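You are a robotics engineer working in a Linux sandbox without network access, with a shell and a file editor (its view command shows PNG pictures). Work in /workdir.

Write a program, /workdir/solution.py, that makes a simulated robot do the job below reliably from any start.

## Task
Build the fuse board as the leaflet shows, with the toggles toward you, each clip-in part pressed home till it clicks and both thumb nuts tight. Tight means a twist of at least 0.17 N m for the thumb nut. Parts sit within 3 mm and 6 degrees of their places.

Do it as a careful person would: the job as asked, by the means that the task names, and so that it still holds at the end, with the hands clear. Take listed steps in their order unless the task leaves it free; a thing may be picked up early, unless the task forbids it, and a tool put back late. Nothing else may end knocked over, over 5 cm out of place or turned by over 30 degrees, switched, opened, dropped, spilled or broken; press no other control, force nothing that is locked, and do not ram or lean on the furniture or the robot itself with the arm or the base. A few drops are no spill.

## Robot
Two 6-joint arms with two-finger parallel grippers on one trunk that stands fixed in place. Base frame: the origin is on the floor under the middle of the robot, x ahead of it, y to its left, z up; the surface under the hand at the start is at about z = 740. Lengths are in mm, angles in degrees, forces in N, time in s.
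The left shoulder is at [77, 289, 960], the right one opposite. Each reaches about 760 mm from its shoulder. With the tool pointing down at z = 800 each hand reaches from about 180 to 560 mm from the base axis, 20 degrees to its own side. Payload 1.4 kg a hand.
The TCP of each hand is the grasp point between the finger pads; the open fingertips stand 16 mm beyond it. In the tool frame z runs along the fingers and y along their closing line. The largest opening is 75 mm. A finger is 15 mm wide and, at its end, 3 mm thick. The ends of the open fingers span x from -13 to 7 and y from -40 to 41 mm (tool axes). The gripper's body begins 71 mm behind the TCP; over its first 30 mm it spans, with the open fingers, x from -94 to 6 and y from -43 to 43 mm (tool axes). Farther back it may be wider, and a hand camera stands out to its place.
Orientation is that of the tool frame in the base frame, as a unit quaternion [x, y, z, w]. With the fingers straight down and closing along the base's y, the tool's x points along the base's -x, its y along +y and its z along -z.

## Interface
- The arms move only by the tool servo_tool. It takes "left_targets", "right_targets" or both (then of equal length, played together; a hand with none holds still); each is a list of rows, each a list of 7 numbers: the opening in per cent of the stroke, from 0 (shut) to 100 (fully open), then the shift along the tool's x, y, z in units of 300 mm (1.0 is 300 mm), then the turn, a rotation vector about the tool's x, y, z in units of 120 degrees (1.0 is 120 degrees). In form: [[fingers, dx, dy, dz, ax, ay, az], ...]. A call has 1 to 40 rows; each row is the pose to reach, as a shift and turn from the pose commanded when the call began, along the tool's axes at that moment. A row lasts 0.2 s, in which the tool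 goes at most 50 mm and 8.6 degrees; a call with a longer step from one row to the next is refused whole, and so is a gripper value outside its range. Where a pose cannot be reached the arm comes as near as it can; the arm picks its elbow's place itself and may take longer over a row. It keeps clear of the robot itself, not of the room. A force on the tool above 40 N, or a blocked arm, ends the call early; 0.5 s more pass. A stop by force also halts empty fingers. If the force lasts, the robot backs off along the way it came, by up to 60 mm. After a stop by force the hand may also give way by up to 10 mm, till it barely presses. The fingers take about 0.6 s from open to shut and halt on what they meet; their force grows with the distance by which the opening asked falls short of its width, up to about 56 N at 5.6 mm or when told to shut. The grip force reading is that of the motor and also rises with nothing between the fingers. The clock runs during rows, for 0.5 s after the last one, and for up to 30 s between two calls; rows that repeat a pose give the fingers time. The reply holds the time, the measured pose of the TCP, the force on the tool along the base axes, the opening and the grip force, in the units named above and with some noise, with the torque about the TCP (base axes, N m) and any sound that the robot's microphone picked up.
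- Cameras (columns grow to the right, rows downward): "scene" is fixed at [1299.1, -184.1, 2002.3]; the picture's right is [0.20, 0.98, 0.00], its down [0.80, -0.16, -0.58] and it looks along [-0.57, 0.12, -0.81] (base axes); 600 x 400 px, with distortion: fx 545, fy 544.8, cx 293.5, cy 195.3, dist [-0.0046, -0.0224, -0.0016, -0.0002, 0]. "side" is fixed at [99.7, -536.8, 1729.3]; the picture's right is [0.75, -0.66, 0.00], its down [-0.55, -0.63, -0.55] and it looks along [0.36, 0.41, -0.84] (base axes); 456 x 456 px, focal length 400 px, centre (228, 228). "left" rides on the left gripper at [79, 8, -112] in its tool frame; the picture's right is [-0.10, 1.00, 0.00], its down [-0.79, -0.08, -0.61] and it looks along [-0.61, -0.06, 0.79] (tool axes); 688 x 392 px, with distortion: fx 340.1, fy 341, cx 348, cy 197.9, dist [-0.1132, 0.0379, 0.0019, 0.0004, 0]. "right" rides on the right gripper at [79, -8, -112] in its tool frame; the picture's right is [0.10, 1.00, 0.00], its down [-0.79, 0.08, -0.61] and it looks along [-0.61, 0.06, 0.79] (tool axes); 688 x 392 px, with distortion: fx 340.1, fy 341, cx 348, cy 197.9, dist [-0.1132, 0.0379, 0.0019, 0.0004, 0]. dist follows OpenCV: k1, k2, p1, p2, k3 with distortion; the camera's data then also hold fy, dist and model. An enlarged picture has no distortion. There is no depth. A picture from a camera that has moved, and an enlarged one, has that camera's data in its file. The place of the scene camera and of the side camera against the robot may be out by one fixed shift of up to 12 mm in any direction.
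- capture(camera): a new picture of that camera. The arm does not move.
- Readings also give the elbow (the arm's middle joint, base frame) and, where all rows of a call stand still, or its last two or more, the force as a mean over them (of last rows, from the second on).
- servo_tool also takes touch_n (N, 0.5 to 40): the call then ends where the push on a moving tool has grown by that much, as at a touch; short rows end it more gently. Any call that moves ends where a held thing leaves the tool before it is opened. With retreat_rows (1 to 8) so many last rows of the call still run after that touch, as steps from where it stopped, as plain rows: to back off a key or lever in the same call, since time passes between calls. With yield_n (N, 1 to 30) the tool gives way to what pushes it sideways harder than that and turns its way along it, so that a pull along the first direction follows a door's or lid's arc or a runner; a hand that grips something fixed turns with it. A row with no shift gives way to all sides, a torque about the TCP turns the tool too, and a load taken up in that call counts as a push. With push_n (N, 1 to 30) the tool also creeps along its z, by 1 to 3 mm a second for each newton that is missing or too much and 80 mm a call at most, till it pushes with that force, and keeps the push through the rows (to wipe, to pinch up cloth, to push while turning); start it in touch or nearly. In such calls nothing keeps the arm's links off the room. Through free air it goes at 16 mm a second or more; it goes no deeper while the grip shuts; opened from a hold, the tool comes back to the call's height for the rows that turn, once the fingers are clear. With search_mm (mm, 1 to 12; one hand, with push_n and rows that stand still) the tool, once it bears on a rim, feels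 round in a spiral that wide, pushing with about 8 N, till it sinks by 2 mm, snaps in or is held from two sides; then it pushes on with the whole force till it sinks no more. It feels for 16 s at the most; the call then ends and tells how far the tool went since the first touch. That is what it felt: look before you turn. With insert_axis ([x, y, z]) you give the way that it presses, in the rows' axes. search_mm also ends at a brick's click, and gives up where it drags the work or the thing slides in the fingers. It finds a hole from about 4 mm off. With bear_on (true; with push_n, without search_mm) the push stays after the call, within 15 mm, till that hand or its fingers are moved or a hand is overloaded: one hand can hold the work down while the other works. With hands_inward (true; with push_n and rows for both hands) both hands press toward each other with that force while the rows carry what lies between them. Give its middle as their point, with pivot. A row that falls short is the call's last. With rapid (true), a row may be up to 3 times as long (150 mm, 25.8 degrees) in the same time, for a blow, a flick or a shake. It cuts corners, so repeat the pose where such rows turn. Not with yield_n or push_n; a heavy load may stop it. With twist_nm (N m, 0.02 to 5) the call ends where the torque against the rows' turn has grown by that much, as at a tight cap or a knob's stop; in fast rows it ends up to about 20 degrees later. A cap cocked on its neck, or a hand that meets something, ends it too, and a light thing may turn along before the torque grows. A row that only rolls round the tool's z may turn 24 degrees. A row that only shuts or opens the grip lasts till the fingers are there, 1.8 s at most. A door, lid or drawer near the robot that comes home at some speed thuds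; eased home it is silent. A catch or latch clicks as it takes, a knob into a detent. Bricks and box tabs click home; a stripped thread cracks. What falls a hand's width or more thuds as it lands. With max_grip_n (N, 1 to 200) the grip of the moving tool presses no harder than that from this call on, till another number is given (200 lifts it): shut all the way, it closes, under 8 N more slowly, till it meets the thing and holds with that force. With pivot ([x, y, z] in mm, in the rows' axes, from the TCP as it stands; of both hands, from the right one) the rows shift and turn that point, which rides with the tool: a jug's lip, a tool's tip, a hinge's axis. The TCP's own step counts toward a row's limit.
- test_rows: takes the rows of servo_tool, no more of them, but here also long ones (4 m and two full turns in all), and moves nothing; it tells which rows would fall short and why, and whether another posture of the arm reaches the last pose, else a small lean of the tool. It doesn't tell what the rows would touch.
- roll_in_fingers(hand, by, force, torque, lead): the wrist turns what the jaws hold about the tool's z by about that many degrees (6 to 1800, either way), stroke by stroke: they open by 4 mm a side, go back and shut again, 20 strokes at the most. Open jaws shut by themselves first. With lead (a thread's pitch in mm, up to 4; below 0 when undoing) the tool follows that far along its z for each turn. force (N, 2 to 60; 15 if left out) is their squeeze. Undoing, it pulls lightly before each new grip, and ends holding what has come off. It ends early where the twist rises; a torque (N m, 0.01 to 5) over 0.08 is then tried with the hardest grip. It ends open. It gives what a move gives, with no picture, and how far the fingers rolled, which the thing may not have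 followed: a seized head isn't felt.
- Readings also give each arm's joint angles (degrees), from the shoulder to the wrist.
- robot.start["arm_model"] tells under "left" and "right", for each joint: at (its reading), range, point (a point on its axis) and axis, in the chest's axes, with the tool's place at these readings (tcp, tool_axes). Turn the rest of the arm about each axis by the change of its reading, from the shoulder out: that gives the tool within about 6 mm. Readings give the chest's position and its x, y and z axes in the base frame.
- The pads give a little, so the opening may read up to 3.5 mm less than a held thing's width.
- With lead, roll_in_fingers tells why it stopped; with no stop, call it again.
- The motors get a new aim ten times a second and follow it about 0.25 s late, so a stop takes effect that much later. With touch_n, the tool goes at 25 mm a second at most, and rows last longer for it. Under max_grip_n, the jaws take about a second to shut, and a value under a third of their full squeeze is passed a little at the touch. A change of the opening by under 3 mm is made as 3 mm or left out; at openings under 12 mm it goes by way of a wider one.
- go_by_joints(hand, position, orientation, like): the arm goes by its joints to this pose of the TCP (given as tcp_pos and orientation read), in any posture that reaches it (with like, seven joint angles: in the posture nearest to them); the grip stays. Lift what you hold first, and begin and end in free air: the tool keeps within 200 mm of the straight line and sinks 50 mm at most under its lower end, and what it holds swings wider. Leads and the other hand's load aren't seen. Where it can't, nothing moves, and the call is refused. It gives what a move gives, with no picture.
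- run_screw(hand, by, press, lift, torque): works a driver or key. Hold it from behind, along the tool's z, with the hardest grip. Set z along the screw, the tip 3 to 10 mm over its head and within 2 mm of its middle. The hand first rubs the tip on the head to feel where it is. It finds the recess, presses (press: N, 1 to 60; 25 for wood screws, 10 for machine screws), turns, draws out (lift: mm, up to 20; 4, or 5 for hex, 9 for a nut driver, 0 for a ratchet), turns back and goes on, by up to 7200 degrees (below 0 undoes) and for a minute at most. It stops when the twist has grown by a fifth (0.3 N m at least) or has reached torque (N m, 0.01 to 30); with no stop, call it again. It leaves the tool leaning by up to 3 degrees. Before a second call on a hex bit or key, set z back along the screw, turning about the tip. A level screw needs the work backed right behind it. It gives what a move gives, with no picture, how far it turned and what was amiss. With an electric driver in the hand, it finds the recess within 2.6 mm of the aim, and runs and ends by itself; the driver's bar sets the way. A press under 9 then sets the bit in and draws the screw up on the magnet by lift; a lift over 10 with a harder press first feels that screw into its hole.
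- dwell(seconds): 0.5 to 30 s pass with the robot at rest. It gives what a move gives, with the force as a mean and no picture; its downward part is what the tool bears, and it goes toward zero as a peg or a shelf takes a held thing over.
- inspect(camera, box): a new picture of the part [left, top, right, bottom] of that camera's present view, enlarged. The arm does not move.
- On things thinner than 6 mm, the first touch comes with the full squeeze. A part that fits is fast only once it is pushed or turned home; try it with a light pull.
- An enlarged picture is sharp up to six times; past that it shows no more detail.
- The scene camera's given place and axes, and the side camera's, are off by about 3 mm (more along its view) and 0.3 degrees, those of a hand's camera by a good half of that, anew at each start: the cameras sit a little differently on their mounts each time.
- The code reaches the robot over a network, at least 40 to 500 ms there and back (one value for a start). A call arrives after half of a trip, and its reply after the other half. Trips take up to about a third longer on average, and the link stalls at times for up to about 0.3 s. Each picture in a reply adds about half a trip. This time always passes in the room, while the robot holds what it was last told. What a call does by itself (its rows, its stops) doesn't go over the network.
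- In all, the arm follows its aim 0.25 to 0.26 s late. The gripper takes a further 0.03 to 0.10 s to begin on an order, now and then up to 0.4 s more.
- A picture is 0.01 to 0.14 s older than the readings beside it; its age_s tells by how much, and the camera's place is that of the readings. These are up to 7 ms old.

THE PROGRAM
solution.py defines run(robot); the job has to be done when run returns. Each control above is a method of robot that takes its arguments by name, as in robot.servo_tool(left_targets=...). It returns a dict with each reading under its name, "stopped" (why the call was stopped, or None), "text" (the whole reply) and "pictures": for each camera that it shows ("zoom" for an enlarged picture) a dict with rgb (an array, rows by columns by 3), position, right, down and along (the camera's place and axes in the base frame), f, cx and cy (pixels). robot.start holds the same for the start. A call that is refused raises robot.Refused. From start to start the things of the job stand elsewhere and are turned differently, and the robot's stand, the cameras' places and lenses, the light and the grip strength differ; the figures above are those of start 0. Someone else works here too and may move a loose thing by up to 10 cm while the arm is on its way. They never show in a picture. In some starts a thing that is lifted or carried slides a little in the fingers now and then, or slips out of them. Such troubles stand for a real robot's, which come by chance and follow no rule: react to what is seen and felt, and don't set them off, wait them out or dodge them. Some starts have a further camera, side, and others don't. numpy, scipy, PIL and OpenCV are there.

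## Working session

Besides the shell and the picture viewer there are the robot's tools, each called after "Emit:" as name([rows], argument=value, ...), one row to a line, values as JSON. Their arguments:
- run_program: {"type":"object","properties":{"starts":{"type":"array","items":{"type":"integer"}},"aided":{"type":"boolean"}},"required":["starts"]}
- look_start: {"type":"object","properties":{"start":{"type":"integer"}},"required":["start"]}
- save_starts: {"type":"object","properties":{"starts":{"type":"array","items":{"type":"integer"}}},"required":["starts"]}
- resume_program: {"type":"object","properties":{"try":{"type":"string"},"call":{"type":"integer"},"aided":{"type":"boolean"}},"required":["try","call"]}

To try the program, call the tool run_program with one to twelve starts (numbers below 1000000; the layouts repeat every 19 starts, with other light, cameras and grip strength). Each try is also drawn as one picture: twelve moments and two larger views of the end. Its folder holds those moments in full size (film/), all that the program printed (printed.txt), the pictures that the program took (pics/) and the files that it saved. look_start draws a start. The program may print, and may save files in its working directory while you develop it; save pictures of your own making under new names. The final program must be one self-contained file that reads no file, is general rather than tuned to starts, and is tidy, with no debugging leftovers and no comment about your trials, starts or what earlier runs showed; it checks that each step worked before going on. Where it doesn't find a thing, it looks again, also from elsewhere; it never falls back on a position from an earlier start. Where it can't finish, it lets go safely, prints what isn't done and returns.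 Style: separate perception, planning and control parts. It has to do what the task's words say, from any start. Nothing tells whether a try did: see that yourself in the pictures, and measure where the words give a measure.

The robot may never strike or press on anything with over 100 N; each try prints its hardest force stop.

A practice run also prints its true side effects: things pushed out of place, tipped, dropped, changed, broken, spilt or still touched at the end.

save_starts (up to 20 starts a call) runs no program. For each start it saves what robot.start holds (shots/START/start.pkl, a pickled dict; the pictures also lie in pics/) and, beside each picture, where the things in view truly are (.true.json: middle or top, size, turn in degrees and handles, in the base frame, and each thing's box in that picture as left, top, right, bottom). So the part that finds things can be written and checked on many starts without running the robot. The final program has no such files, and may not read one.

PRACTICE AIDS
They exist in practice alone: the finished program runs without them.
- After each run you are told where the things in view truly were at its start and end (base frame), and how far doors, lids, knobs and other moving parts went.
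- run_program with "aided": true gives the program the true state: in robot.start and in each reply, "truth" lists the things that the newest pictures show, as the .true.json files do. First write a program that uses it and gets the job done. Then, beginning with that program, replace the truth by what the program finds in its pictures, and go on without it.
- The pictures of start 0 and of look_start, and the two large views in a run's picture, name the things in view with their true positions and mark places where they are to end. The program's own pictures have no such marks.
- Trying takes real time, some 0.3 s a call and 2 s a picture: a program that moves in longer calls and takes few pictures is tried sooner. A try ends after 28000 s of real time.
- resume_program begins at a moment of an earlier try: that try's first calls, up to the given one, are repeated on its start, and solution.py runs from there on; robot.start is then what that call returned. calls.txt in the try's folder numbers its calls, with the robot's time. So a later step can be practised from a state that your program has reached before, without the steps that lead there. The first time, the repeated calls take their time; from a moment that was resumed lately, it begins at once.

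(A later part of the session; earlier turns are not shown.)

```bash
cd /workdir && cat src/30_vision* src/40_calibration*
```

```text
# ======================================================================================
# Perception: pictures, and fitting a shape's edges to them
# ======================================================================================

EDGE_CONTRAST = .1


def opponent(rgb):
    """Brightness and two colour differences."""
    return rgb @ np.array([[1 / 3, 1.2, -.6], [1 / 3, -1.2, -.6], [1 / 3, 0, 1.2]], np.float32)


class View:
    """A picture without distortion, with the pose of its camera and whatever blocks its sight."""

    def __init__(self, picture):
        rgb, self.f = picture['rgb'], picture['f']
        self.centre = np.array([picture['cx'], picture['cy']]) - .5
        self.valid = np.ones(rgb.shape[:2], np.uint8)
        self.size = np.array(rgb.shape[1::-1])
        self.margin = self.size // 24 * ('dist' in picture)
        if 'dist' in picture:
            lens = np.array([[self.f, 0, self.centre[0]], [0, picture.get('fy', self.f), self.centre[1]], [0, 0, 1]])
            self.centre = self.centre + self.margin
            ideal = np.array([[self.f, 0, self.centre[0]], [0, self.f, self.centre[1]], [0, 0, 1]])
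            size = (self.size + 2 * self.margin).tolist()
            maps = cv2.initUndistortRectifyMap(lens, np.asarray(picture['dist']), None, ideal, size, cv2.CV_32FC1)
            rgb = cv2.remap(rgb, *maps, cv2.INTER_CUBIC, borderMode=cv2.BORDER_REPLICATE)
            self.valid = cv2.remap(self.valid, *maps, cv2.INTER_NEAREST)
        self.valid = cv2.erode(self.valid, np.ones((5, 5), np.uint8), borderValue=0)
        axes = np.c_[picture['right'], picture['down'], picture['along']]
        self.raw, self.frame = rgb, pose(Rotation.from_matrix(axes).as_matrix(), picture['position'])
        self.camera, self.balance = None, np.full(3, .01)
        self.blockers = []
        self.slopes = {}

    def project(self, points):
        local = apply(inverse(self.frame), points)
        return local[..., :2] / np.maximum(local[..., 2:], 1) * self.f + self.centre

    def rays(self, pixels):
        flat = (np.asarray(pixels) - self.centre) / self.f
        return unit(np.concatenate([flat, np.ones_like(flat[..., :1])], -1) @ self.frame[:3, :3].T)

    def on_plane(self, pixels, height):
        rays = self.rays(pixels)
        return self.frame[:3, 3] + rays * (height - self.frame[2, 3]) / np.minimum(rays[..., 2:], -1e-3)

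    def box_round(self, points, closest=4):
        """The box of the picture that shows these points, enlarged so many times at most."""
        pixels = self.project(points) - self.margin
        middle, size = (pixels.max(0) + pixels.min(0)) / 2, np.ptp(pixels, axis=0)
        half = self.size / 2 * np.clip(np.max(size / self.size), 1 / closest, 1)
        middle = np.clip(middle, half, self.size - half)
        return [round(edge) for edge in (*(middle - half), *(middle + half))]

    def covers(self, pixels):
        return self.lookup(self.valid, pixels, cv2.INTER_NEAREST) > 0

    def colours(self, points):
        pixels = self.project(points)
        return self.lookup(self.raw, pixels[self.covers(pixels)])

    @staticmethod
    def lookup(image, pixels, method=cv2.INTER_LINEAR):
        pixels = np.asarray(pixels, np.float32)
        count = pixels.size // 2
        grid = np.resize(pixels, (count // 512 + 1, 512, 2))
        values = cv2.remap(image, grid, None, method).reshape(-1, *image.shape[2:])
        return values[:count].reshape(pixels.shape[:-1] + image.shape[2:])

    def gradients(self, blur):
        if blur not in self.slopes:
            smooth = cv2.GaussianBlur(opponent((self.raw * self.balance).astype(np.float32)), (0, 0), blur)
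            self.slopes[blur] = [cv2.Scharr(smooth, -1, *order, scale=np.hypot(blur, 1) * 2.5 / 32) for order in ((1, 0), (0, 1))]
        return self.slopes[blur]

    def trace(self, things, pixels):
        """Distance, paint, normal and index of the nearest of some placed shapes along each pixel's ray."""
        rays = self.rays(pixels)
        best = [np.full(len(rays), np.inf), np.zeros(len(rays), int), np.zeros((len(rays), 3)), np.full(len(rays), -1)]
        for index, (shape, frame) in enumerate(things):
            eye, local = apply(inverse(frame), self.frame[:3, 3]), rays @ frame[:3, :3]
            offset = shape.middle - eye
            near = np.nonzero(offset @ offset - (local @ offset) ** 2 < shape.radius ** 2)[0]
            if len(near):
                distance, paint, normal = shape.trace(eye, local[near])
                nearer = distance < best[0][near]
                for store, values in zip(best, (distance, paint, normal, np.full(len(near), index))):
                    store[near[nearer]] = values[nearer]
        return best


class Outline:
    """Points on the edges of a placed shape that a view shows, and the contrast expected there."""

    def __init__(self, view, shape, frame, others=(), count=400, backdrop=WOOD):
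        eye = apply(inverse(frame), view.frame[:3, 3])
        tails, heads = shape.corners[shape.ends[:, 0]], shape.corners[shape.ends[:, 1]]
        facing = np.einsum('nkc,nc->nk', shape.sides, eye - tails) > 0
        sharp = np.sum(shape.sides[:, 0] * shape.sides[:, 1], 1) < .88
        spans = view.project(apply(frame, heads)) - view.project(apply(frame, tails))
        lengths = np.minimum(norm(spans), 900) * ((facing.any(1) & sharp) | (facing[:, 0] != facing[:, 1]))
        total = np.cumsum(lengths)
        marks = np.arange(.5, total[-1], max(2, total[-1] / count / 2))
        edge = np.searchsorted(total, marks)
        share = 1 - (total[edge] - marks) / lengths[edge]
        points = tails[edge] + share[:, None] * (heads - tails)[edge]
        pixels = view.project(apply(frame, points))
        normals = unit(spans[edge]) @ [[0, 1], [-1, 0]]
        things = [(shape, frame), *others, *view.blockers]
        seen = view.trace(things, np.vstack([pixels, pixels - 1.2 * normals, pixels + 1.2 * normals]))
        distance, paint, face, owner = (np.split(values, 3) for values in seen)
        depth = norm(points - eye)
        paints = [np.where(owner[k] < 0, backdrop, paint[k]) for k in (1, 2)]
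        step = np.abs(np.minimum(distance[1], 1e4) - np.minimum(distance[2], 1e4)) > 4 + 12 * depth / view.f
        crease = (np.sum(face[1] * face[2], 1) < .88) | step
        hidden = distance[0] < depth - .3
        for k in (1, 2):
            hidden |= (owner[k] > 0) & (distance[k] < depth - 6)
        keep = ~hidden & view.covers(pixels) & ((paints[0] != paints[1]) | crease)
        self.view, self.edge, self.share = view, edge[keep], share[keep]
        self.points, self.pixels, self.normals = points[keep], pixels[keep], normals[keep]
        self.contrast = opponent(PALETTE[paints[1][keep]] - PALETTE[paints[0][keep]])
        self.weights = np.where(norm(self.contrast) > 0, 1, .5)

    def motion(self, frame, pivot):
        """How far each point moves across its edge, in pixels, per unit of a twist in the pivot's frame."""
        local = apply(inverse(self.view.frame) @ frame, self.points)
        across = np.c_[self.normals, -np.sum(self.normals * local[:, :2], 1) / local[:, 2]] * self.view.f / local[:, 2:]
        across = across @ (inverse(self.view.frame) @ pivot)[:3, :3]
        return np.c_[across, np.radians(np.cross(apply(inverse(pivot) @ frame, self.points), across))]

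    def responses(self, reach, blur):
        """How well the picture shows each edge at offsets from -reach to reach steps of one blur."""
        offsets = np.arange(-reach, reach + 1) * blur
        pixels = self.pixels[:, None] + offsets[:, None] * self.normals[:, None]
        gx, gy = (self.view.lookup(image, pixels) for image in self.view.gradients(blur))
        nx, ny = self.normals[:, 0, None, None], self.normals[:, 1, None, None]
        across, along = gx * nx + gy * ny, norm(gy * nx - gx * ny)
        size = norm(across)
        agreement = np.einsum('nkc,nc->nk', across, unit(self.contrast)) / (size + 1e-6)
        agreement[norm(self.contrast) == 0] = 1
        return size * np.clip(1 - (along / (size + 1e-6)) ** 2, 0, 1) * np.clip(.5 + agreement, 0, 1)

    def candidates(self, reach, blur):
        """Offsets in pixels and strengths of the picture's edges near each point."""
        response = self.responses(reach + 1, blur)
        before, here, after = response[:, :-2], response[:, 1:-1], response[:, 2:]
        peak = (here > before) & (here >= after)
        fraction = np.where(peak, (before - after) / np.minimum(2 * (before + after - 2 * here), -1e-9), 0)
        return (np.arange(-reach, reach + 1) + fraction) * blur, peak * here ** 2 / (here ** 2 + EDGE_CONTRAST ** 2)


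@dataclass
class Fit:
    """A fitted pose, the share of its edges that the picture shows, and how firmly they hold it."""
    frame: np.ndarray
    score: float
    information: np.ndarray
    points: int


def search_step(outlines, motion, spread, blur):
    """The twist, within a spread, that best lays some outlines on their pictures' edges."""
    reach = 14
    response = np.vstack([outline.responses(reach, blur) for outline in outlines]) ** 2
    response *= np.concatenate([outline.weights for outline in outlines])[:, None] / (response + (1.5 * EDGE_CONTRAST) ** 2)
    random = np.random.default_rng(0)
    steps = random.normal(size=(3000, 6)) * spread
    for shrink in .35 * .7 ** np.arange(5):
        columns = np.clip(np.round(steps @ motion.T / blur).astype(int) + reach, 0, 2 * reach)
        best = steps[np.argsort(-response[np.arange(len(motion)), columns].sum(1))[:30]]
        steps = np.vstack([best, np.repeat(best, 25, 0) + random.normal(size=(750, 6)) * spread * shrink])
    return best[0]


def fit_pose(views, shape, frame, spread, others=(), pivot=None, count=400, backdrop=WOOD):
    """Lay a shape on some pictures. The spread is the doubt about each shift and turn in the pivot's axes."""
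    pivot = shift(apply(frame, shape.middle)) if pivot is None else pivot
    spread, step = np.array(spread, float), np.zeros(6)

    def traced():
        placed = pivot @ twist(step) @ inverse(pivot) @ frame
        outlines = [Outline(view, shape, placed, others, count, backdrop) for view in views]
        return outlines, np.vstack([np.zeros((0, 6))] + [outline.motion(placed, pivot @ shift(step[:3])) for outline in outlines])

    for doubt in (spread, .3 * spread, .1 * spread):
        outlines, motion = traced()
        pixels = np.sqrt(np.mean((motion * doubt) ** 2) * 6) if len(motion) > 12 else 0
        if pixels < 2.5:
            break
        step += search_step(outlines, motion, doubt, int(np.clip(pixels / 4.5 + 1, 2, 8)))
    for blur, reach in ((2, 4), (1, 5), (1, 3)):
        if len(motion) <= 12:
            return Fit(frame, 0, np.zeros((6, 6)), 0)
        offsets, strengths = map(np.vstack, zip(*(outline.candidates(reach, blur) for outline in outlines)))
        trust = np.concatenate([outline.weights for outline in outlines])
        change = np.zeros(6)
        for width in np.geomspace(reach * blur / 2.5, blur * .8, 8):
            misses = offsets - (motion @ change)[:, None]
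            votes = strengths * np.exp(-.5 * (misses / width) ** 2)
            support = votes.sum(1)
            weights = trust * support / (support + .15) * .3 / width ** 2
            information = (motion.T * weights) @ motion
            pull = motion.T @ (weights * (votes * misses).sum(1) / (support + 1e-9)) - (step + change) / spread ** 2
            change += np.linalg.solve(information + np.diag(spread ** -2), pull)
        step += change
        score, points = np.average(support, weights=trust), len(motion)
        if reach > 3:
            outlines, motion = traced()
    return Fit(pivot @ twist(step) @ inverse(pivot) @ frame, score, information, points)


def doubt_matrix(spread, stretch):
    """The covariance of a twist with a spread along each axis and a further one along some shift."""
    stretch = np.r_[stretch, 0, 0, 0]
    return np.diag(np.square(spread)) + np.outer(stretch, stretch)


def weigh_fits(shape, frame, pivot, doubt, sightings, depth_spread):
    """The likeliest pose from an expected one and some views' fits, which tell little along their lines of sight."""
    information, pull = np.linalg.inv(doubt), np.zeros(6)
    for view, fit in sightings:
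        sight = unit(apply(frame, shape.middle) - view.frame[:3, 3]) @ pivot[:3, :3]
        noise = doubt_matrix(np.repeat((.3, .7), 3) * (1 if view.camera in SIDES else 2), depth_spread * sight)
        weight = np.linalg.inv(noise + 4 * np.linalg.inv(fit.information + 1e-4 * np.eye(6)))
        information, pull = information + weight, pull + weight @ untwist(inverse(pivot) @ fit.frame @ inverse(frame) @ pivot)
    return pivot @ twist(np.linalg.solve(information, pull)) @ inverse(pivot) @ frame


# ======================================================================================
# Perception: where the arms and their cameras truly are
# ======================================================================================

GEAR_PLAY = np.array([.18, .06, .02, .02, .15, .07])
GEAR_GIVE = np.array([0, .027, .08, .34, .55, 0])       # degrees per N m


class ArmModel:
    """An arm as it truly is: with joint offsets, gears that play and give, and errors in its camera's mount and its own."""

    SPREAD = np.r_[.7, .5, .5, 2.5, 1.5, 2.2, [.04] * 6, 1.3, 1.3, 1.4, .12, .12, .12, 1.2, 1.2, .8, .25, .25, .03]

    def __init__(self, side, errors):
        self.side, self.offsets, self.play = side, errors[:6], GEAR_PLAY + errors[6:12]
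        self.mount = CAMERA_MOUNTS[side] @ twist(errors[12:18])
        self.limits = JOINT_LIMITS + self.offsets[:, None]
        # The readings are nearly right with the hand pointing down straight ahead of its shoulder.
        ahead = pose(pointing_down(), (400, 300 * side, 970))
        reached = tool_pose(side, solve_joints(side, ahead) + self.offsets)[:3, 3]
        self.usual_base = shift(ahead[:3, 3]) @ twist(errors[18:] + [0, 0, 3, 0, -.89, 0]) @ shift(-reached)
        self.base = self.usual_base         # set right for the place at hand when the board is seen from close by

    def excess(self, joints, slack):
        """By how much the joints are beyond their readings."""
        return self.offsets - self.play * slack + GEAR_GIVE * weight_torques(self.side, joints)

    def joints(self, motors, slack):
        return motors + self.excess(motors + self.offsets, slack)

    def frames(self, joints):
        return self.base @ arm_frames(self.side, joints)

    def tool(self, joints):
        return self.frames(joints)[..., 6, :, :]

    def solve(self, tools):
        return solve_joints(self.side, inverse(self.base) @ tools)

    def margins(self, joints):
        """How far each joint is from its nearer limit; below zero where there is no posture."""
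        return np.nan_to_num(np.minimum(joints - self.limits[:, 0], self.limits[:, 1] - joints), nan=-90)

    def body(self, joints, opening):
        """The placed shapes that make up the arm."""
        frames = self.frames(joints)
        return [(shape, frames[index]) for index, shape in LINK_SHAPES] + [(hand_shape(round(opening)), frames[6])]


class Calibration:
    """The models of both arms and the board's pose that best explain the hands' views of the board."""

    SPREAD = np.r_[ArmModel.SPREAD, ArmModel.SPREAD, 8, 8, .3, .15, .15, .5]
    SIGHTING_SPREAD = np.array([.32, .32, .36, .12, .1, .07])

    def __init__(self, board):
        self.restart(board)

    def restart(self, board):
        self.first_board = board
        self.values = np.zeros(len(self.SPREAD))
        self.sightings = []
        self.models, self.board = self.unpack(self.values)

    def unpack(self, values):
        models = {side: ArmModel(side, errors) for side, errors in zip((1, -1), np.split(values[:-6], 2))}
        return models, self.first_board @ twist(values[-6:])

    def add(self, side, motors, slack, camera, fit):
        doubt = np.diag(self.SIGHTING_SPREAD ** 2) + 4 * np.linalg.inv(fit.information + 1e-4 * np.eye(6))
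        self.sightings.append((side, motors, slack, inverse(camera) @ fit.frame, np.linalg.inv(np.linalg.cholesky(doubt))))
        self.refit()

    def refit(self):
        for _ in range(3):
            misses = self.misses(self.values)
            weights = np.repeat(1 / (1 + np.sum(misses ** 2, 1) / 30), 6) if len(self.sightings) > 6 else 1
            slopes = np.array([(self.misses(self.values + nudge) - misses).ravel() for nudge in np.diag(self.SPREAD * .01)]) * 100
            pull = (slopes * weights) @ misses.ravel() + self.values / self.SPREAD
            self.values -= np.linalg.solve((slopes * weights) @ slopes.T + np.eye(len(pull)), pull) * self.SPREAD
        self.models, self.board = self.unpack(self.values)

    def misses(self, values):
        (models, board), result = self.unpack(values), []
        for side in {sighting[0] for sighting in self.sightings}:
            _, motors, slack, seen, scale = map(np.array, zip(*(s for s in self.sightings if s[0] == side)))
            model = models[side]
            miss = untwist(inverse(board) @ model.tool(model.joints(motors, slack)) @ model.mount @ seen)
            result.append((scale @ miss[..., None])[..., 0])
        return np.vstack(result)
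```

```bash
cd /workdir && cat src/60_planning*
```

```text
# ======================================================================================
# Planning: room, routes and viewpoints
# ======================================================================================

FINGER_GAP = 6          # between each open finger and the part
ROUTE_ROOM = 22


def gaps(points, obstacles, limit):
    """How far points are from some placed shapes, up to a limit."""
    flat = points.reshape(-1, 3)
    result = np.full(len(flat), float(limit))
    low, high = flat.min(0, initial=1e4), flat.max(0, initial=-1e4)
    for shape, frame in obstacles:
        corners = apply(frame, shape.corners)
        start, end = corners.min(0) - limit, corners.max(0) + limit
        if np.all(start < high) and np.all(end > low):
            near = np.nonzero(flat[:, 2] < end[2])[0]
            for axis in (1, 0):
                near = near[(flat[near, axis] > start[axis]) & (flat[near, axis] < end[axis])]
            result[near] = np.minimum(result[near], shape.gaps(apply(inverse(frame), flat[near]), limit))
    return result.reshape(points.shape[:-1])


def clearances(arm, postures, openings, obstacles, limit, load=None):
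    """The room round an arm in each of some postures, with each of its openings and any points that it carries."""
    result = np.zeros(len(postures))
    openings = np.broadcast_to(openings, (len(postures), np.shape(openings)[-1]))
    for start in range(0, len(postures), 100):
        chunk = slice(start, start + 100)
        frames = arm.model.frames(postures[chunk])
        points = [hand_points(frames[:, 6], column) for column in openings[chunk].T]
        room = [HAND_ROOM] * len(points) + [np.full(len(skin), 8) for _, skin in LINK_POINTS]
        points += [apply(frames[:, index], skin) for index, skin in LINK_POINTS]
        if load is not None:
            points, room = points + [apply(frames[:, 6], load)], room + [np.zeros(len(load))]
        points = np.concatenate(points, 1)
        result[chunk] = (np.minimum(gaps(points, obstacles, limit + 8), 3 * (points[..., 2] - TABLE - 1.2)) - np.concatenate(room)).min(1)
    return np.minimum(result, limit)


def posture_costs(arm, postures):
    """Postures near a joint's limit cost more, those beyond it without end."""
    margins = arm.model.margins(postures)
    return np.where(margins.min(-1) > 2.5, np.sum(np.clip(1 - margins / [14, 14, 14, 14, 14, 14], 0, 1) ** 2, -1) * 2
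                    + np.clip(1 - (postures[..., 2] - 25) / 45, 0, 1) ** 2 * 4, np.inf)


def plan_route(arm, start, goal, opening, obstacles, load=None):
    """Postures that lead from one posture to another with room to spare."""
    def room_along(path):
        dense = np.vstack([np.linspace(a, b, int(np.abs(b - a).max() / 3) + 2) for a, b in zip(path, path[1:])])
        away = [np.abs(dense - end).max(1) for end in (start, goal)]
        needed = np.minimum(ROUTE_ROOM, np.minimum(*(room - 3 + .7 * far for room, far in zip(ends, away))))
        return np.min(clearances(arm, dense, [opening], obstacles, ROUTE_ROOM, load) - needed)

    def raised(posture, height):
        return arm.model.solve(shift(height * Z) @ arm.model.tool(posture))

    ends = clearances(arm, np.array([start, goal]), [opening], obstacles, ROUTE_ROOM, load)
    paths = [[]] + [[raised(start, height), raised(goal, height)] for height in (30, 70, 120)]
    paths += [[start + lift, goal + lift] for lift in np.outer((8, 16, 28), [0, -1, .3, .3, 0, 0])]
    random = np.random.default_rng(0)
    for spread in np.linspace(8, 35, 60):
        detour = random.normal(size=6) * spread - [0, spread, 0, 0, 0, 0]
        paths.append([start + share * (goal - start) + detour for share in random.uniform((0, .6), (.4, 1))])
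    best, most = None, -12
    for path in paths:
        if all(arm.model.margins(via).min() > 1 for via in path):
            room = room_along([start, *path, goal])
            if room > most:
                best, most = path, room
            if room >= 0:
                break
    if best is None:
        raise Trouble(f'the {arm.name} arm finds no free way')
    return [*best, goal]


def plan_approach(arm, tool, opening, obstacles, ways=None, load=None):
    """A pose in the clear from which a straight move leads to a tool pose: along the tool, from above, or between."""
    ways = unit(np.linspace(-tool[:3, 2], Z, 4)) if ways is None else ways
    lengths = np.arange(8, 121, 8)
    starts = pose(tool[:3, :3], tool[:3, 3] + lengths[:, None, None] * ways).reshape(-1, 4, 4)
    postures = arm.model.solve(starts)
    costs, room = posture_costs(arm, postures), np.zeros(len(starts))
    room[np.isfinite(costs)] = clearances(arm, postures[np.isfinite(costs)], [opening], obstacles, 16, load)
    costs, room = costs.reshape(len(lengths), -1), room.reshape(len(lengths), -1)
    tightest = np.minimum.accumulate(np.minimum(room, 6)) if load is None else 6
    costs = np.maximum.accumulate(costs) + 3 * (1 - tightest / 6) ** 2 + 6 * (1 - room / 16) + np.abs(lengths - 40)[:, None] / 50
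    if not np.isfinite(costs).any():
        raise Trouble(f'the {arm.name} hand has no straight way in')
    return starts[np.argmin(costs + np.arange(len(ways)) * .1)]


def plan_viewpoint(arm, target, distance, obstacles, avoid=(), load=None):
    """A posture from which the hand's camera has a free sight of a point, from a side not yet used."""
    toward = heading(target[:2] - (60, 300 * arm.side))
    yaws, leans, stretches = (grid.ravel() for grid in np.meshgrid(np.arange(-100, 101, 20), np.arange(-24, 49, 12), (1, 1.2, 1.5, 1.9, 2.4)))
    turns = pointing_down(toward + yaws, leans)
    eye, sight = CAMERA_MOUNTS[arm.side][:3, 3], rot_y(-22) @ Z
    tools = pose(turns, target - (turns @ (eye + np.outer(distance * stretches, sight))[..., None])[..., 0])
    postures = arm.model.solve(tools)
    costs = posture_costs(arm, postures) + 3 * (stretches - 1) + (leans / 30) ** 2 + norm(postures - arm.joints) / 80
    eyes = tools[:, :3, 3] + turns @ eye
    for used in avoid:
        costs += 6 * np.clip(1 - angle_between(eyes - target, used - target) / 45, 0, 1)
    best = np.isfinite(costs)
    room = clearances(arm, postures[best], [arm.opening], obstacles, 30, load)
    lines = target + np.linspace(.1, 1, 30)[:, None, None] * (eyes[best] - target)
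    hidden = gaps(lines, obstacles, 5).min(0) < 4
    costs = costs[best] + 4 * hidden + np.where(room > 18, (30 - room) / 12, np.inf)
    if not np.isfinite(costs).any():
        raise Trouble(f'the {arm.name} camera has no viewpoint')
    return postures[best][costs.argmin()]


# ======================================================================================
# Planning: grips, and how a part gets to its seat
# ======================================================================================

PAD = np.array([(x, 0, z) for z in range(-3, 16, 2) for x in range(5, -24, -2) if x > -6.5 - (16 - z) * .84])


@dataclass
class Grips:
    """Tool poses in a part's frame, the widths that they hold and what speaks against each."""
    tools: np.ndarray
    widths: np.ndarray
    costs: np.ndarray

    def __getitem__(self, index):
        return Grips(self.tools[index], self.widths[index], self.costs[index])

    def for_pressing(self):
        """The same grips, dearer the more a push down on the part would turn it in the fingers."""
        levers = np.sum(apply(self.tools, [(-1, 0, 10)])[:, 0] * np.cross(self.tools[:, :3, 1], Z), 1)
        return Grips(self.tools, self.widths, self.costs + (levers / 7) ** 2)


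@functools.cache
def grips_of(kind):
    turns = (rot_y(np.arange(0, 360, 7.5))[:, None] @ rot_z([0, 180])).reshape(-1, 3, 3)
    fingers = np.vstack([solid.skin(12) for solid in finger_solids(1, 0)])
    found = []
    for faces in kind.faces:
        half = np.array(faces.half)
        spots = [np.linspace(-extent, extent, min(9, int(extent / 2) * 2 + 1)) * (extent > 3) for extent in half + [0, 1]]
        tools = pose(turns[:, None], [(u, 0, v) for u in spots[0] for v in spots[1]]).reshape(-1, 4, 4) @ shift(1, 0, -9)
        pads = apply(tools, PAD)[..., ::2]
        touching = np.prod(np.clip((half - np.abs(pads)) / 3, 0, 1), -1)
        areas = 4 * touching.sum(1) * max(1, 8 / half[0])
        axes = pose(np.c_[faces.along, faces.across, np.cross(faces.along, faces.across)], faces.centre)
        middles = np.einsum('nk,nkc->nc', touching, pads) / (touching.sum(1)[:, None] + 1e-9)
        levers = np.abs(middles - apply(inverse(axes), kind.shape.middle)[::2]) / np.maximum(half, 12)
        keep = areas > 24
        tools, costs = axes @ tools[keep], 60 / areas[keep] + levers[keep] ** 2 @ [1, .2]
        points = np.vstack([(fingers + [0, faces.width / 2 + 3, 0]) * [1, s, 1] for s in (1, -1)] + [HAND_POINTS[HAND_SIDES == 0]])
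        room = np.concatenate([kind.hull.gaps(apply(chunk, points).reshape(-1, 3), 4).reshape(len(chunk), -1).min(1)
                               for chunk in np.array_split(tools, 8)])
        found.append((tools[room > 2], np.full(np.sum(room > 2), faces.width), costs[room > 2]))
    return Grips(*map(np.concatenate, zip(*found)))


def reaching_costs(arm, tools):
    """The postures for some grips from above with level fingers, and what each costs before obstacles are counted."""
    level = (np.abs(tools[..., 2, 1]) < .08) & (tools[..., 2, 2] < -.25)
    postures = np.full(level.shape + (6,), np.nan)
    postures[level] = arm.model.solve(tools[level])
    lowest = (tools[..., 2, :3] @ hand_shape(STROKE).corners[-8:].T).min(-1) + tools[..., 2, 3]
    costs = posture_costs(arm, postures) + 1.5 * (1 + tools[..., 2, 2]) + (postures[..., 4] / 90 - 1) ** 2
    return postures, np.where(level & (lowest > TABLE + 8) & np.isfinite(costs), costs, np.inf)


def holding_costs(arm, grips, frames, obstacles):
    """What each grip costs an arm with the part at each of some poses. A grip already made may be a tighter fit."""
    postures, costs = reaching_costs(arm, frames[:, None] @ grips.tools)
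    able = np.isfinite(costs + grips.costs)
    widths = np.broadcast_to(grips.widths, able.shape)[able]
    room = clearances(arm, postures[able], np.add.outer(widths, [-3, 2 * FINGER_GAP]), obstacles, 6)
    costs[able] += np.where(room > (-1 if arm.held else 1), 3 * (1 - room / 6) ** 2, np.inf)
    return costs + grips.costs


@dataclass
class Move:
    """Take a part with one arm and grip, then seat it, set it down, or hand it to the other arm's grip."""
    cost: float
    action: str
    arm: object
    grip: Grips
    start: np.ndarray
    goal: np.ndarray
    second_grip: Grips = None


class Options:
    """The grips with which one arm can hold a part at a pose, each with the best of the part's equal turns."""

    def __init__(self, arm, grips, frames, costs):
        self.arm, self.index = arm, np.nonzero(np.isfinite(costs.min(0)))[0]
        self.grips = Grips(grips.tools, grips.widths, costs.min(0))[self.index]
        self.frames = frames[costs.argmin(0)][self.index]

    @classmethod
    def at(cls, arm, kind, grips, frame, obstacles):
        return cls(arm, grips, frame @ kind.twins, holding_costs(arm, grips, frame @ kind.twins, obstacles))

    @classmethod
    def held(cls, arm):
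        return cls(arm, Grips(arm.hold[None], np.array([arm.width + 1]), np.zeros(1)), arm.held.frame[None], np.zeros((1, 1)))


def pressing_costs(arm, grips, frames):
    """A push costs more the farther the soft joints give under it."""
    postures = np.nan_to_num(arm.model.solve(frames[:, None] @ grips.tools))
    slopes = levers(arm.side, arm_frames(arm.side, postures), frames[:, None, :3, 3])
    return (norm(np.sum(slopes * slopes[..., 2:] / JOINT_STIFFNESS[:, None], -2)) / 5) ** 2


def seating_costs(arm, kind, grips, seat, obstacles):
    costs = holding_costs(arm, grips.for_pressing(), seat @ kind.twins, obstacles)
    return costs + pressing_costs(arm, grips, seat @ kind.twins) * (kind not in (HOOD, NUT))


def plan_direct(kind, taking, seat, obstacles):
    grips = taking.grips
    costs = seating_costs(taking.arm, kind, grips, seat, obstacles)
    if np.isfinite(costs).any():
        twin, best = np.unravel_index(costs.argmin(), costs.shape)
        return Move(costs[twin, best], 'seat', taking.arm, grips[best], taking.frames[best], seat @ kind.twins[twin])


def plan_station(kind, taking, seating, stations, obstacles):
    """Set the part down where a grip that can seat it is to be had."""
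    legs, bound = (taking, seating), np.zeros(len(stations))
    for leg in legs:
        some = leg.grips[np.argsort(leg.grips.costs)[::len(leg.grips.costs) // 150 + 1]]
        bound += (reaching_costs(leg.arm, stations[:, None] @ some.tools)[1] + some.costs).min(1)
    moves = []
    for station in stations[np.argsort(bound)[:min(24, np.isfinite(bound).sum())]]:
        down, up = (holding_costs(leg.arm, leg.grips, station[None], obstacles)[0] for leg in legs)
        best = down.argmin()
        if np.isfinite(down[best] + up.min()):
            moves.append(Move(down[best] + up.min() + 1, 'set down', taking.arm, taking.grips[best], taking.frames[best], station))
        if len(moves) == 4:
            break
    return min(moves, key=lambda move: move.cost, default=None)


HANDOVER_POSES = pose(Rotation.random(1200, random_state=0).as_matrix()[:, None],
                      [(340, 0, 940), (410, 0, 940), (380, 80, 960), (380, -80, 960)]).reshape(-1, 4, 4)


def hands_room(first, second):
    """The room between two hands on one part while either opens and draws back."""
    room = np.inf
    for still, moving in ((first, second), (second, first)):
        points = np.vstack([hand_points(inverse(still.tools) @ moving.tools @ shift(0, 0, -back), moving.widths + gap)
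                            for back, gap in ((0, 0), (0, 2 * FINGER_GAP), (25, 2 * FINGER_GAP))])
        room = min(room, np.min(hand_shape(round(still.widths)).gaps(points, 20) - np.tile(HAND_ROOM, 3)))
    return room


def plan_handover(kind, taking, seating, obstacles):
    """Pass the part through the air to a grip of the other arm that can seat it."""
    def marks(grips):
        return apply(grips.tools, [(0, 0, 12), (-12, 0, -5), (-30, 0, -30), (-50, 0, -90), (84, 0, -118)]).swapaxes(0, 1)

    apart = np.array([norm(a[:, None] - b) for a, b in zip(marks(taking.grips), marks(seating.grips))])
    crowding = np.clip(1 - apart / np.array([28, 45, 90, 180, 110])[:, None, None], 0, 1)
    totals = taking.grips.costs[:, None] + seating.grips.costs + 12 * np.sum(crowding ** 2, 0)
    totals += np.random.default_rng(0).uniform(0, .6, totals.shape)
    moves = []
    for pair in np.argsort(totals, axis=None)[:400]:
        given, taken = np.unravel_index(pair, totals.shape)
        holds = ((taking.arm, taking.grips[given]), (seating.arm, seating.grips[taken]))
        room = hands_room(holds[0][1], holds[1][1])
        if room < 7:
            continue
        frames = HANDOVER_POSES @ shift(-kind.shape.middle)
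        postures = [arm.model.solve(frames @ grip.tools) for arm, grip in holds]
        costs = sum(posture_costs(arm, joints) + norm((joints - arm.home) / [90, 90, 90, 150, 90, 150]) ** 2 / 2
                    for (arm, _), joints in zip(holds, postures))
        for best in np.argsort(costs)[:min(5, np.isfinite(costs).sum())]:
            links = [arm.model.body(joints[best], STROKE)[:-1] for (arm, _), joints in zip(holds, postures)]
            if all(clearances(arm, joints[best][None], [STROKE], obstacles + other, 25)[0] >= 25
                   for (arm, _), joints, other in zip(holds, postures, links[::-1])):
                cost = holds[0][1].costs + holds[1][1].costs + costs[best] + 25 / room
                moves.append(Move(cost, 'hand over', taking.arm, holds[0][1], taking.frames[given], frames[best], holds[1][1]))
                break
        if len(moves) == 30:
            break
    return min(moves, key=lambda move: move.cost, default=None)


def free_stations(kind, area, obstacles):
    """Poses in which a part can lie by itself in an area of the table."""
    (near, _), (right, left) = area + np.array([1, -1]) * (kind.shape.radius * .8 + 10)
    spots = np.array([(x, y, TABLE) for x in np.arange(max(near, 240), 620, 35) for y in np.arange(right, left, 35)])
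    spots = spots[norm(np.abs(spots[:, :2]) - (60, 300)) < 560]
    room = gaps(spots + 5 * Z, obstacles, 120)
    chosen = []
    for spot in spots[np.argsort(-room)][:np.sum(room > kind.shape.radius * .6 + 12)]:
        if all(norm(spot - other) > 65 for other in chosen):
            chosen.append(spot)
    yaws = range(0, 360, 15) if len(kind.twins) < 3 else range(0, 360, 30)
    stations = np.array([pose(rot_z(yaw), spot) @ rest for spot in chosen[:16] for yaw in yaws for rest in kind.rests]).reshape(-1, 4, 4)
    return stations[gaps(apply(stations, kind.skin), obstacles, 20).min(1, initial=20) > 15]


def plan_move(kind, takings, arms, seat, area, obstacles):
    """The cheapest next move toward a seat, or none."""
    takings = [taking for taking in takings if len(taking.frames)]
    moves = [plan_direct(kind, taking, seat, obstacles) for taking in takings]
    if takings and not any(move and move.cost < 6 for move in moves):
        seatings = [Options(arm, grips_of(kind), seat @ kind.twins, seating_costs(arm, kind, grips_of(kind), seat, obstacles)) for arm in arms]
        stations = free_stations(kind, area, obstacles)
        for taking, seating in itertools.product(takings, (seating for seating in seatings if len(seating.frames))):
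            moves.append(plan_station(kind, taking, seating, stations, obstacles))
            if taking.arm is not seating.arm and kind.shape.radius > 35:
                moves.append(plan_handover(kind, taking, seating, obstacles))
    return min(filter(None, moves), key=lambda move: move.cost, default=None)


# ======================================================================================
# Planning: the way into a seat. The arms are less exact than the seats are wide, so a part
# goes in tilted and a little short, is pushed against its guides, and only then is levelled.
# A way is a list of poses relative to the seat, each with a force, in the board's axes.
# ======================================================================================

def way_in(corner, tilt, short, height=0, run=14):
    """The way on which one corner leads; the part meets its guides at some height over the seat."""
    tilted = shift(height * Z) @ shift(corner) @ pose(rotation(tilt)) @ shift(-np.array(corner))
    short = np.r_[short, 0]
    push = -4 * unit(short)
    way = [(shift(short + run * Z) @ tilted, 0 * Z), (shift(short) @ tilted, -Z), (tilted, push - 3 * Z), (shift(height * Z), .6 * push - 3 * Z)]
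    return way + [(np.eye(4), -4 * Z)] * (height > 0)


def way_onto_rail(side, tilt, first):
    """One foot leads; the part comes down beside its neighbour and keeps against it."""
    (above, _), (landed, down), (tilted, push), (level, _) = way_in((0, 17.8 * side, 2.4), (-side * tilt, 0, 0), (0, 3 * side), run=17)
    if first:
        return [(shift(2 * X) @ above, 0 * Z), (shift(2 * X) @ landed, down), (shift(X) @ tilted, push), (level, -3 * (X + Z))]
    return [(shift(5 * X) @ above, 0 * Z), (above, -1.5 * X), (landed, down - 2 * X), (tilted, push - 2 * X), (level, -3 * (X + Z))]


def ways_in(kind, seat, share):
    """The ways to choose from, with a share of the full tilt."""
    corners = list(itertools.product((-1, 1), (-1, 1)))
    if kind in (BLUE_BAR, GREEN_BAR):
        return [way_in((40 * x, 7 * y, 0), share * np.array([-10 * y, 2 * x, 0]), (-2.5 * x, -2.5 * y)) for x, y in corners]
    if kind is GROMMET:
        return [way_in(10 * way, share * 14 * np.cross(Z, way), -4 * way[:2]) for way in rot_z(np.arange(0, 360, 45)) @ X]
    if kind is HOOD:
        return [way_in((90.5 * x, -23 * x, 47.5), share * np.array([3.5 * x, x, 0]), (2.5 * x, -2.5 * x), 15.5, 20) for x in (-1, 1)]
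    if kind is COVER:
        return [way_in((90.5 * x, 23.5 * y, 0), share * np.array([-5 * y, 1.3 * x, 0]), (2.5 * x, 2.5 * y), 12, 22) for x, y in corners]
    return [way_onto_rail(side, 6 * share, seat[0, 3] == RAIL_ROW[0][1]) for side in (-1, 1)]


def plan_entry(arm, ways, place, tool, obstacles):
    """The way that suits an arm best; the tool's final pose is given relative to the seat's place."""
    costs = []
    for way in ways:
        postures = arm.model.solve(np.array([place @ step @ tool for step, _ in way]))
        cost = posture_costs(arm, postures).max()
        costs.append(cost + np.sum((1 - clearances(arm, postures, [arm.width], obstacles, 6) / 6) ** 2) if np.isfinite(cost) else cost)
    return ways[np.argmin(costs)] if np.isfinite(costs).any() else None
```

```bash
cd /workdir && cat src/70_control* src/75_eyes*
```

```text
# ======================================================================================
# Control: one arm
# ======================================================================================

ROW_TIME = .2
AIM_LIMITS = JOINT_LIMITS + [.3, -.3] - np.outer(np.arange(6) == 2, (6, 0))
FAST, STEADY, SLOW = 200, 90, 25        # mm per second
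MOST_LEAD = 122                         # a command farther than this from the tool makes the robot stop as blocked


class Friction:
    """How far each joint's aim must lead for it to move: a band whose middle and half width are learnt."""

    def __init__(self):
        self.band = np.array([[0, .3], [-.3, .31], [-.2, .39], [0, 1.2], [0, 1], [0, .78]])
        self.doubt = np.tile(np.eye(2) * .04, (6, 1, 1))
        self.widening = np.zeros(6)

    def bear(self, torques):
        """The shoulder's and the elbow's bands widen with their loads."""
        self.widening[1:3] = .125 * np.abs(torques[1:3])

    def lead(self, ways):
        return self.band[:, 0] + ways * (self.band[:, 1] + self.widening)

    def drift(self, middle, width=0):
        self.doubt[:, 0, 0] += np.square(middle)
        self.doubt[:, 1, 1] += np.square(width)

    def learn(self, joint, way, lead, noise):
        row = np.array([1, way])
        gain = self.doubt[joint] @ row / (row @ self.doubt[joint] @ row + noise ** 2)
        self.band[joint] += gain * np.clip(lead - self.lead(way)[joint], -1.5, 1.5)
        self.doubt[joint] -= np.outer(gain, row @ self.doubt[joint])


class Arm:
    """An arm with soft, sticky joints. 'Joints' are true angles, 'motors' their readings, 'aim' their command."""

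    def __init__(self, robot, name, calibration):
        self.robot, self.name, self.side, self.calibration = robot, name, SIDES[name], calibration
        self.friction = Friction()
        self.motors, self.slack = None, np.zeros(6)
        self.read(robot.start)
        self.aim, self.aim_known = self.motors.copy(), False
        self.opening, self.squeeze, self.push, self.clicks = STROKE, 200, np.zeros(6), 0
        self.home = solve_joints(self.side, pose(pointing_down(20 * self.side), (290, 400 * self.side, 985)))
        self.held, self.hold, self.held_width = None, None, 0       # a part, the tool's pose in its frame, and the opening

    def read(self, reply):
        motors = np.array(reply[f'{self.name}_joint angles'], float)[[0, 1, 3, 4, 5, 6]]
        frames = arm_frames(self.side, motors)
        slopes = np.radians(levers(self.side, frames, frames[6, :3, 3]))
        motors += slopes @ np.linalg.solve(slopes.T @ slopes + 9 * np.eye(3), reply[f'{self.name}_tcp_pos'] - frames[6, :3, 3])
        if self.motors is not None:
            self.slack = np.clip(self.slack + (motors - self.motors) / np.maximum(GEAR_PLAY, .1), -1, 1)
        self.motors, self.reply, self.width = motors, reply, reply[f'{self.name}_width']

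    @property
    def model(self):
        return self.calibration.models[self.side]

    @property
    def joints(self):
        return self.model.joints(self.motors, self.slack)

    @property
    def tool(self):
        return self.model.tool(self.joints)

    @property
    def camera(self):
        return self.tool @ self.model.mount

    def body(self):
        return self.model.body(self.joints, self.width)

    def burden(self, joints):
        """The change of aim that bears the held part's weight."""
        if not self.held:
            return np.zeros(6)
        middle = apply(self.model.tool(joints) @ inverse(self.hold), self.held.kind.shape.middle)
        return self.lean(self.held.kind.weight * Z, middle, joints)

    def posture(self, tool):
        joints = self.model.solve(tool)
        if self.model.margins(joints).min() <= 0:
            raise Trouble(f'the {self.name} hand cannot reach a pose')
        return joints

    def sighted(self, view, fresh=True):
        """Give a picture of the hand's camera its true pose. A fresh picture's own readings are the newest."""
        if fresh:
            self.motors = solve_joints(self.side, view.frame @ inverse(CAMERA_MOUNTS[self.side]))
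        view.frame = self.camera
        view.blockers[:1] = [(hand_in_view(round(self.width + (2 if self.held else 0))), self.tool)]

    def anchor(self):
        """Take the strain out of the arm and make its command known again, by naming the pose where it stands."""
        tool, self.push = tool_pose(self.side, self.motors), np.zeros(6)
        try:
            self.read(self.robot.go_by_joints(hand=self.name, position=tool[:3, 3].tolist(),
                                              orientation=Rotation.from_matrix(tool[:3, :3]).as_quat().tolist(),
                                              like=np.insert(self.motors, 2, 0).tolist()))
        except self.robot.Refused:
            return
        self.aim, self.aim_known = solve_joints(self.side, tool), True

    def send(self, aims, openings=None, **options):
        """Play a list of aims as rows."""
        openings = np.broadcast_to(self.opening if openings is None else openings, len(aims))
        rows, last = [], self.aim
        for aim, opening in zip(np.clip(aims, *AIM_LIMITS.T), openings):
            step = untwist(inverse(tool_pose(self.side, last)) @ tool_pose(self.side, aim))
            count = int(max(norm(step[:3]) / 46, norm(step[3:]) / 8)) + 1
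            rows += [(between, opening) for between in np.linspace(last, aim, count + 1)[1:]]
            last = aim
        while rows:
            tools = inverse(tool_pose(self.side, self.aim)) @ tool_pose(self.side, [aim for aim, _ in rows[:40]])
            steps = untwist(tools)
            count = np.argmax(np.r_[norm(steps[:, 3:]) > 115, True] | np.r_[norm(steps[:, :3]) > 290, True])
            batch, rows = rows[:count], rows[count:]
            targets = np.c_[[opening / STROKE * 100 for _, opening in batch], steps[:count, :3] / 300, steps[:count, 3:] / 120]
            self.read(self.robot.servo_tool(**{f'{self.name}_targets': targets.tolist()}, **options))
            self.aim, self.opening = batch[-1]
            self.clicks += 'snap' in self.reply['text']
            if self.reply['stopped'] or 'out of reach' in self.reply['text']:
                self.aim, self.aim_known, self.push = self.motors.copy(), False, np.zeros(6)
                if self.held and 'left the tool' in self.reply['text']:
                    raise self.loss()
                raise Trouble(self.reply['stopped'] or f'the {self.name} arm fell short')

    def loss(self):
        """Give up the held part as lost."""
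        part, self.held = self.held, None
        part.frame = self.tool @ inverse(self.hold)
        return Lost(part, 'has slipped from the fingers')

    def aims_along(self, path, speed):
        """Aims that carry the joints through some postures, and the way that each joint goes last."""
        path = np.vstack([self.joints, *path])
        self.friction.bear(weight_torques(self.side, path[-1]))
        dense = np.vstack([path[:1]] + [np.linspace(a, b, int(np.abs(b - a).max() / 3) + 2)[1:] for a, b in zip(path, path[1:])])
        tools = tool_pose(self.side, dense)
        steps = untwist(inverse(tools[:-1]) @ tools[1:])
        lengths = np.r_[0, np.cumsum(np.max([norm(steps[:, :3]), 5.5 * norm(steps[:, 3:]), 5 * np.abs(np.diff(dense, axis=0)).max(1)], 0))]
        count = int(lengths[-1] / speed / ROW_TIME) + 1
        pace = np.r_[.6, np.ones(count), (.6, .3, .12) if speed > SLOW else ()]
        marks = np.cumsum(pace) / pace.sum() * lengths[-1]
        goals = np.transpose([np.interp(marks, lengths, column) for column in dense.T])
        aims, ways, farthest, run = [], np.zeros(6), path[0].copy(), np.zeros(6)
        resting = np.clip(self.aim - self.push - self.motors - self.burden(path[0]), self.friction.lead(-.7), self.friction.lead(.7))
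        for goal in goals:
            moves = ((goal - farthest) * ways > 0) | (np.abs(goal - farthest) > .1)
            turned = np.where(moves, np.sign(goal - farthest), ways)
            run = np.where(turned == ways, run, 0) + np.abs(goal - farthest) * moves
            ways, farthest = turned, np.where(moves, goal, farthest)
            lead = self.friction.lead(ways) + self.burden(goal) - self.model.excess(goal, ways)
            still = self.motors + self.burden(goal) + resting
            if not aims:
                aims.append(np.where(ways != 0, path[0] + lead, still))
            aims.append(np.where(ways != 0, farthest + lead, still))
        return aims + aims[-1:], ways * (run > .5)

    def follow(self, path, speed=FAST, opening=None, free=True, push=None):
        """Go through some postures, with a push if given; in free air, learn from where the joints come to rest."""
        before, push = self.motors, np.zeros(6) if push is None else push
        aims, ways = self.aims_along(path, speed)
        pushes, self.push = np.linspace(self.push, push, len(aims) - 1), push
        self.send(aims + pushes[np.r_[:len(pushes), -1]], opening)
        travel = min(np.abs(self.motors - before).max(), 40)
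        self.friction.drift(.04 + .004 * travel, .02 + .002 * travel)
        self.slack = np.where(ways != 0, ways, self.slack)
        leads = self.aim - self.motors - self.burden(self.joints)
        for joint in np.nonzero(ways * free)[0]:
            self.friction.learn(joint, ways[joint], leads[joint], .06 if speed <= SLOW else .15)

    def line(self, tool, start=None):
        """Postures along the straight way to a tool pose."""
        start = self.tool if start is None else start
        step = untwist(inverse(start) @ tool)
        count = int(max(norm(step[:3]) / 20, norm(step[3:]) / 8)) + 1
        return [self.posture(start @ twist(step * share)) for share in np.arange(1, count + 1) / count]

    def move(self, tool, speed=STEADY, **options):
        self.follow(self.line(tool), speed, **options)

    def settle(self, tool, run_up, tolerance=.6, tries=4, point=(0, 0, 0)):
        """Come to rest at a pose exactly. Joints at rest jump when they start, so each try takes a run-up."""
        goal = self.posture(tool)
        back = np.nan_to_num(self.model.solve(shift(run_up) @ tool) - goal)
        back = np.where(back < 0, -1, 1) * np.maximum(np.abs(back), .8)
        for _ in range(tries):
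            miss = untwist(shift(-np.array(point)) @ inverse(tool) @ self.tool @ shift(point))
            if norm(miss[:3]) < tolerance and norm(miss[3:]) < tolerance:
                break
            self.follow([goal + back], STEADY, free=False)
            self.follow([goal], SLOW)

    def grip(self, opening, squeeze=None):
        """Move the fingers alone."""
        options = {} if squeeze in (None, self.squeeze) else {'max_grip_n': squeeze}
        self.squeeze = squeeze or self.squeeze
        self.send([self.aim] * 4, opening, **options)

    def lean(self, force, point, joints=None):
        """The change of aim that makes the tool push with a force at a point."""
        frames = self.model.frames(self.joints if joints is None else joints)
        return np.degrees(levers(self.side, frames, point) @ force / JOINT_STIFFNESS)

    def press(self, point, aside):
        """Press down at a point ever harder till something clicks, and ease off again."""
        start, clicks = self.motors, self.clicks
        try:
            for force in (8, 13, 17, 21, 25, 29, 33):
                push = self.lean(aside - force * Z, point)
                aim = start + push + self.friction.lead(np.clip(push, -1, 1))
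                if self.clicks > clicks or norm((tool_pose(self.side, aim) - tool_pose(self.side, start))[:3, 3]) > MOST_LEAD:
                    break
                self.send(np.linspace(self.aim, aim, 4)[[1, 2, 3, 3]])
            for force in (22, 26, 30):
                if self.clicks == clicks and force > self.reply[f'{self.name}_ft_force'][2] - 2:
                    self.send([self.aim] * 12, push_n=force)
        except Lost:
            raise
        except Trouble:
            pass
        self.anchor()


# ======================================================================================
# Control: the cameras
# ======================================================================================

TABLE_SPOTS = np.array([(x, y, TABLE) for x in np.linspace(240, 700, 20) for y in np.linspace(-480, 480, 41)])


def cube_round(point, radius):
    return point + radius * np.vstack([np.eye(3), -np.eye(3)])


class Cameras:
    """Takes pictures and gives each its true pose, its colour balance and what of the robot hides its sight."""

    def __init__(self, robot, arms):
        self.robot, self.arms = robot, {arm.name: arm for arm in arms}
        self.wide = {name: View(picture) for name, picture in robot.start['pictures'].items()}
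        self.fixed = [name for name in self.wide if name not in self.arms]
        self.corrections = {name: np.eye(4) for name in self.fixed}
        self.balances = {name: wood_balance(view.colours(TABLE_SPOTS)) for name, view in self.wide.items()}

    def take(self, name, points=None, closest=4):
        """A picture, enlarged round some points if they are given."""
        wide, arm = self.wide[name], self.arms.get(name)
        if arm:
            wide.frame = arm.camera
        box = None if points is None else wide.box_round(points, closest)
        if box is None or box[2] - box[0] > .85 * wide.size[0]:
            view = View(self.robot.capture(camera=name)['pictures'][name])
        else:
            view = View(self.robot.inspect(camera=name, box=box)['pictures']['zoom'])
        view.camera, view.balance = name, self.balances[name]
        if arm:
            arm.sighted(view)
        else:
            view.frame = self.corrections[name] @ view.frame
        view.blockers += [thing for other in self.arms.values() if other is not arm for thing in other.body()]
        return view

    def rebalance(self, views, known):
        """Set each camera's colour balance by the table top in its pictures."""
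        for name in {view.camera for view in views}:
            own = [view for view in views if view.camera == name]
            colours = np.vstack([view.colours(TABLE_SPOTS[Swatch(view, known).at(TABLE_SPOTS) != UNSEEN]) for view in own])
            self.balances[name][:] = wood_balance(colours)
            for view in own:
                view.slopes.clear()
```

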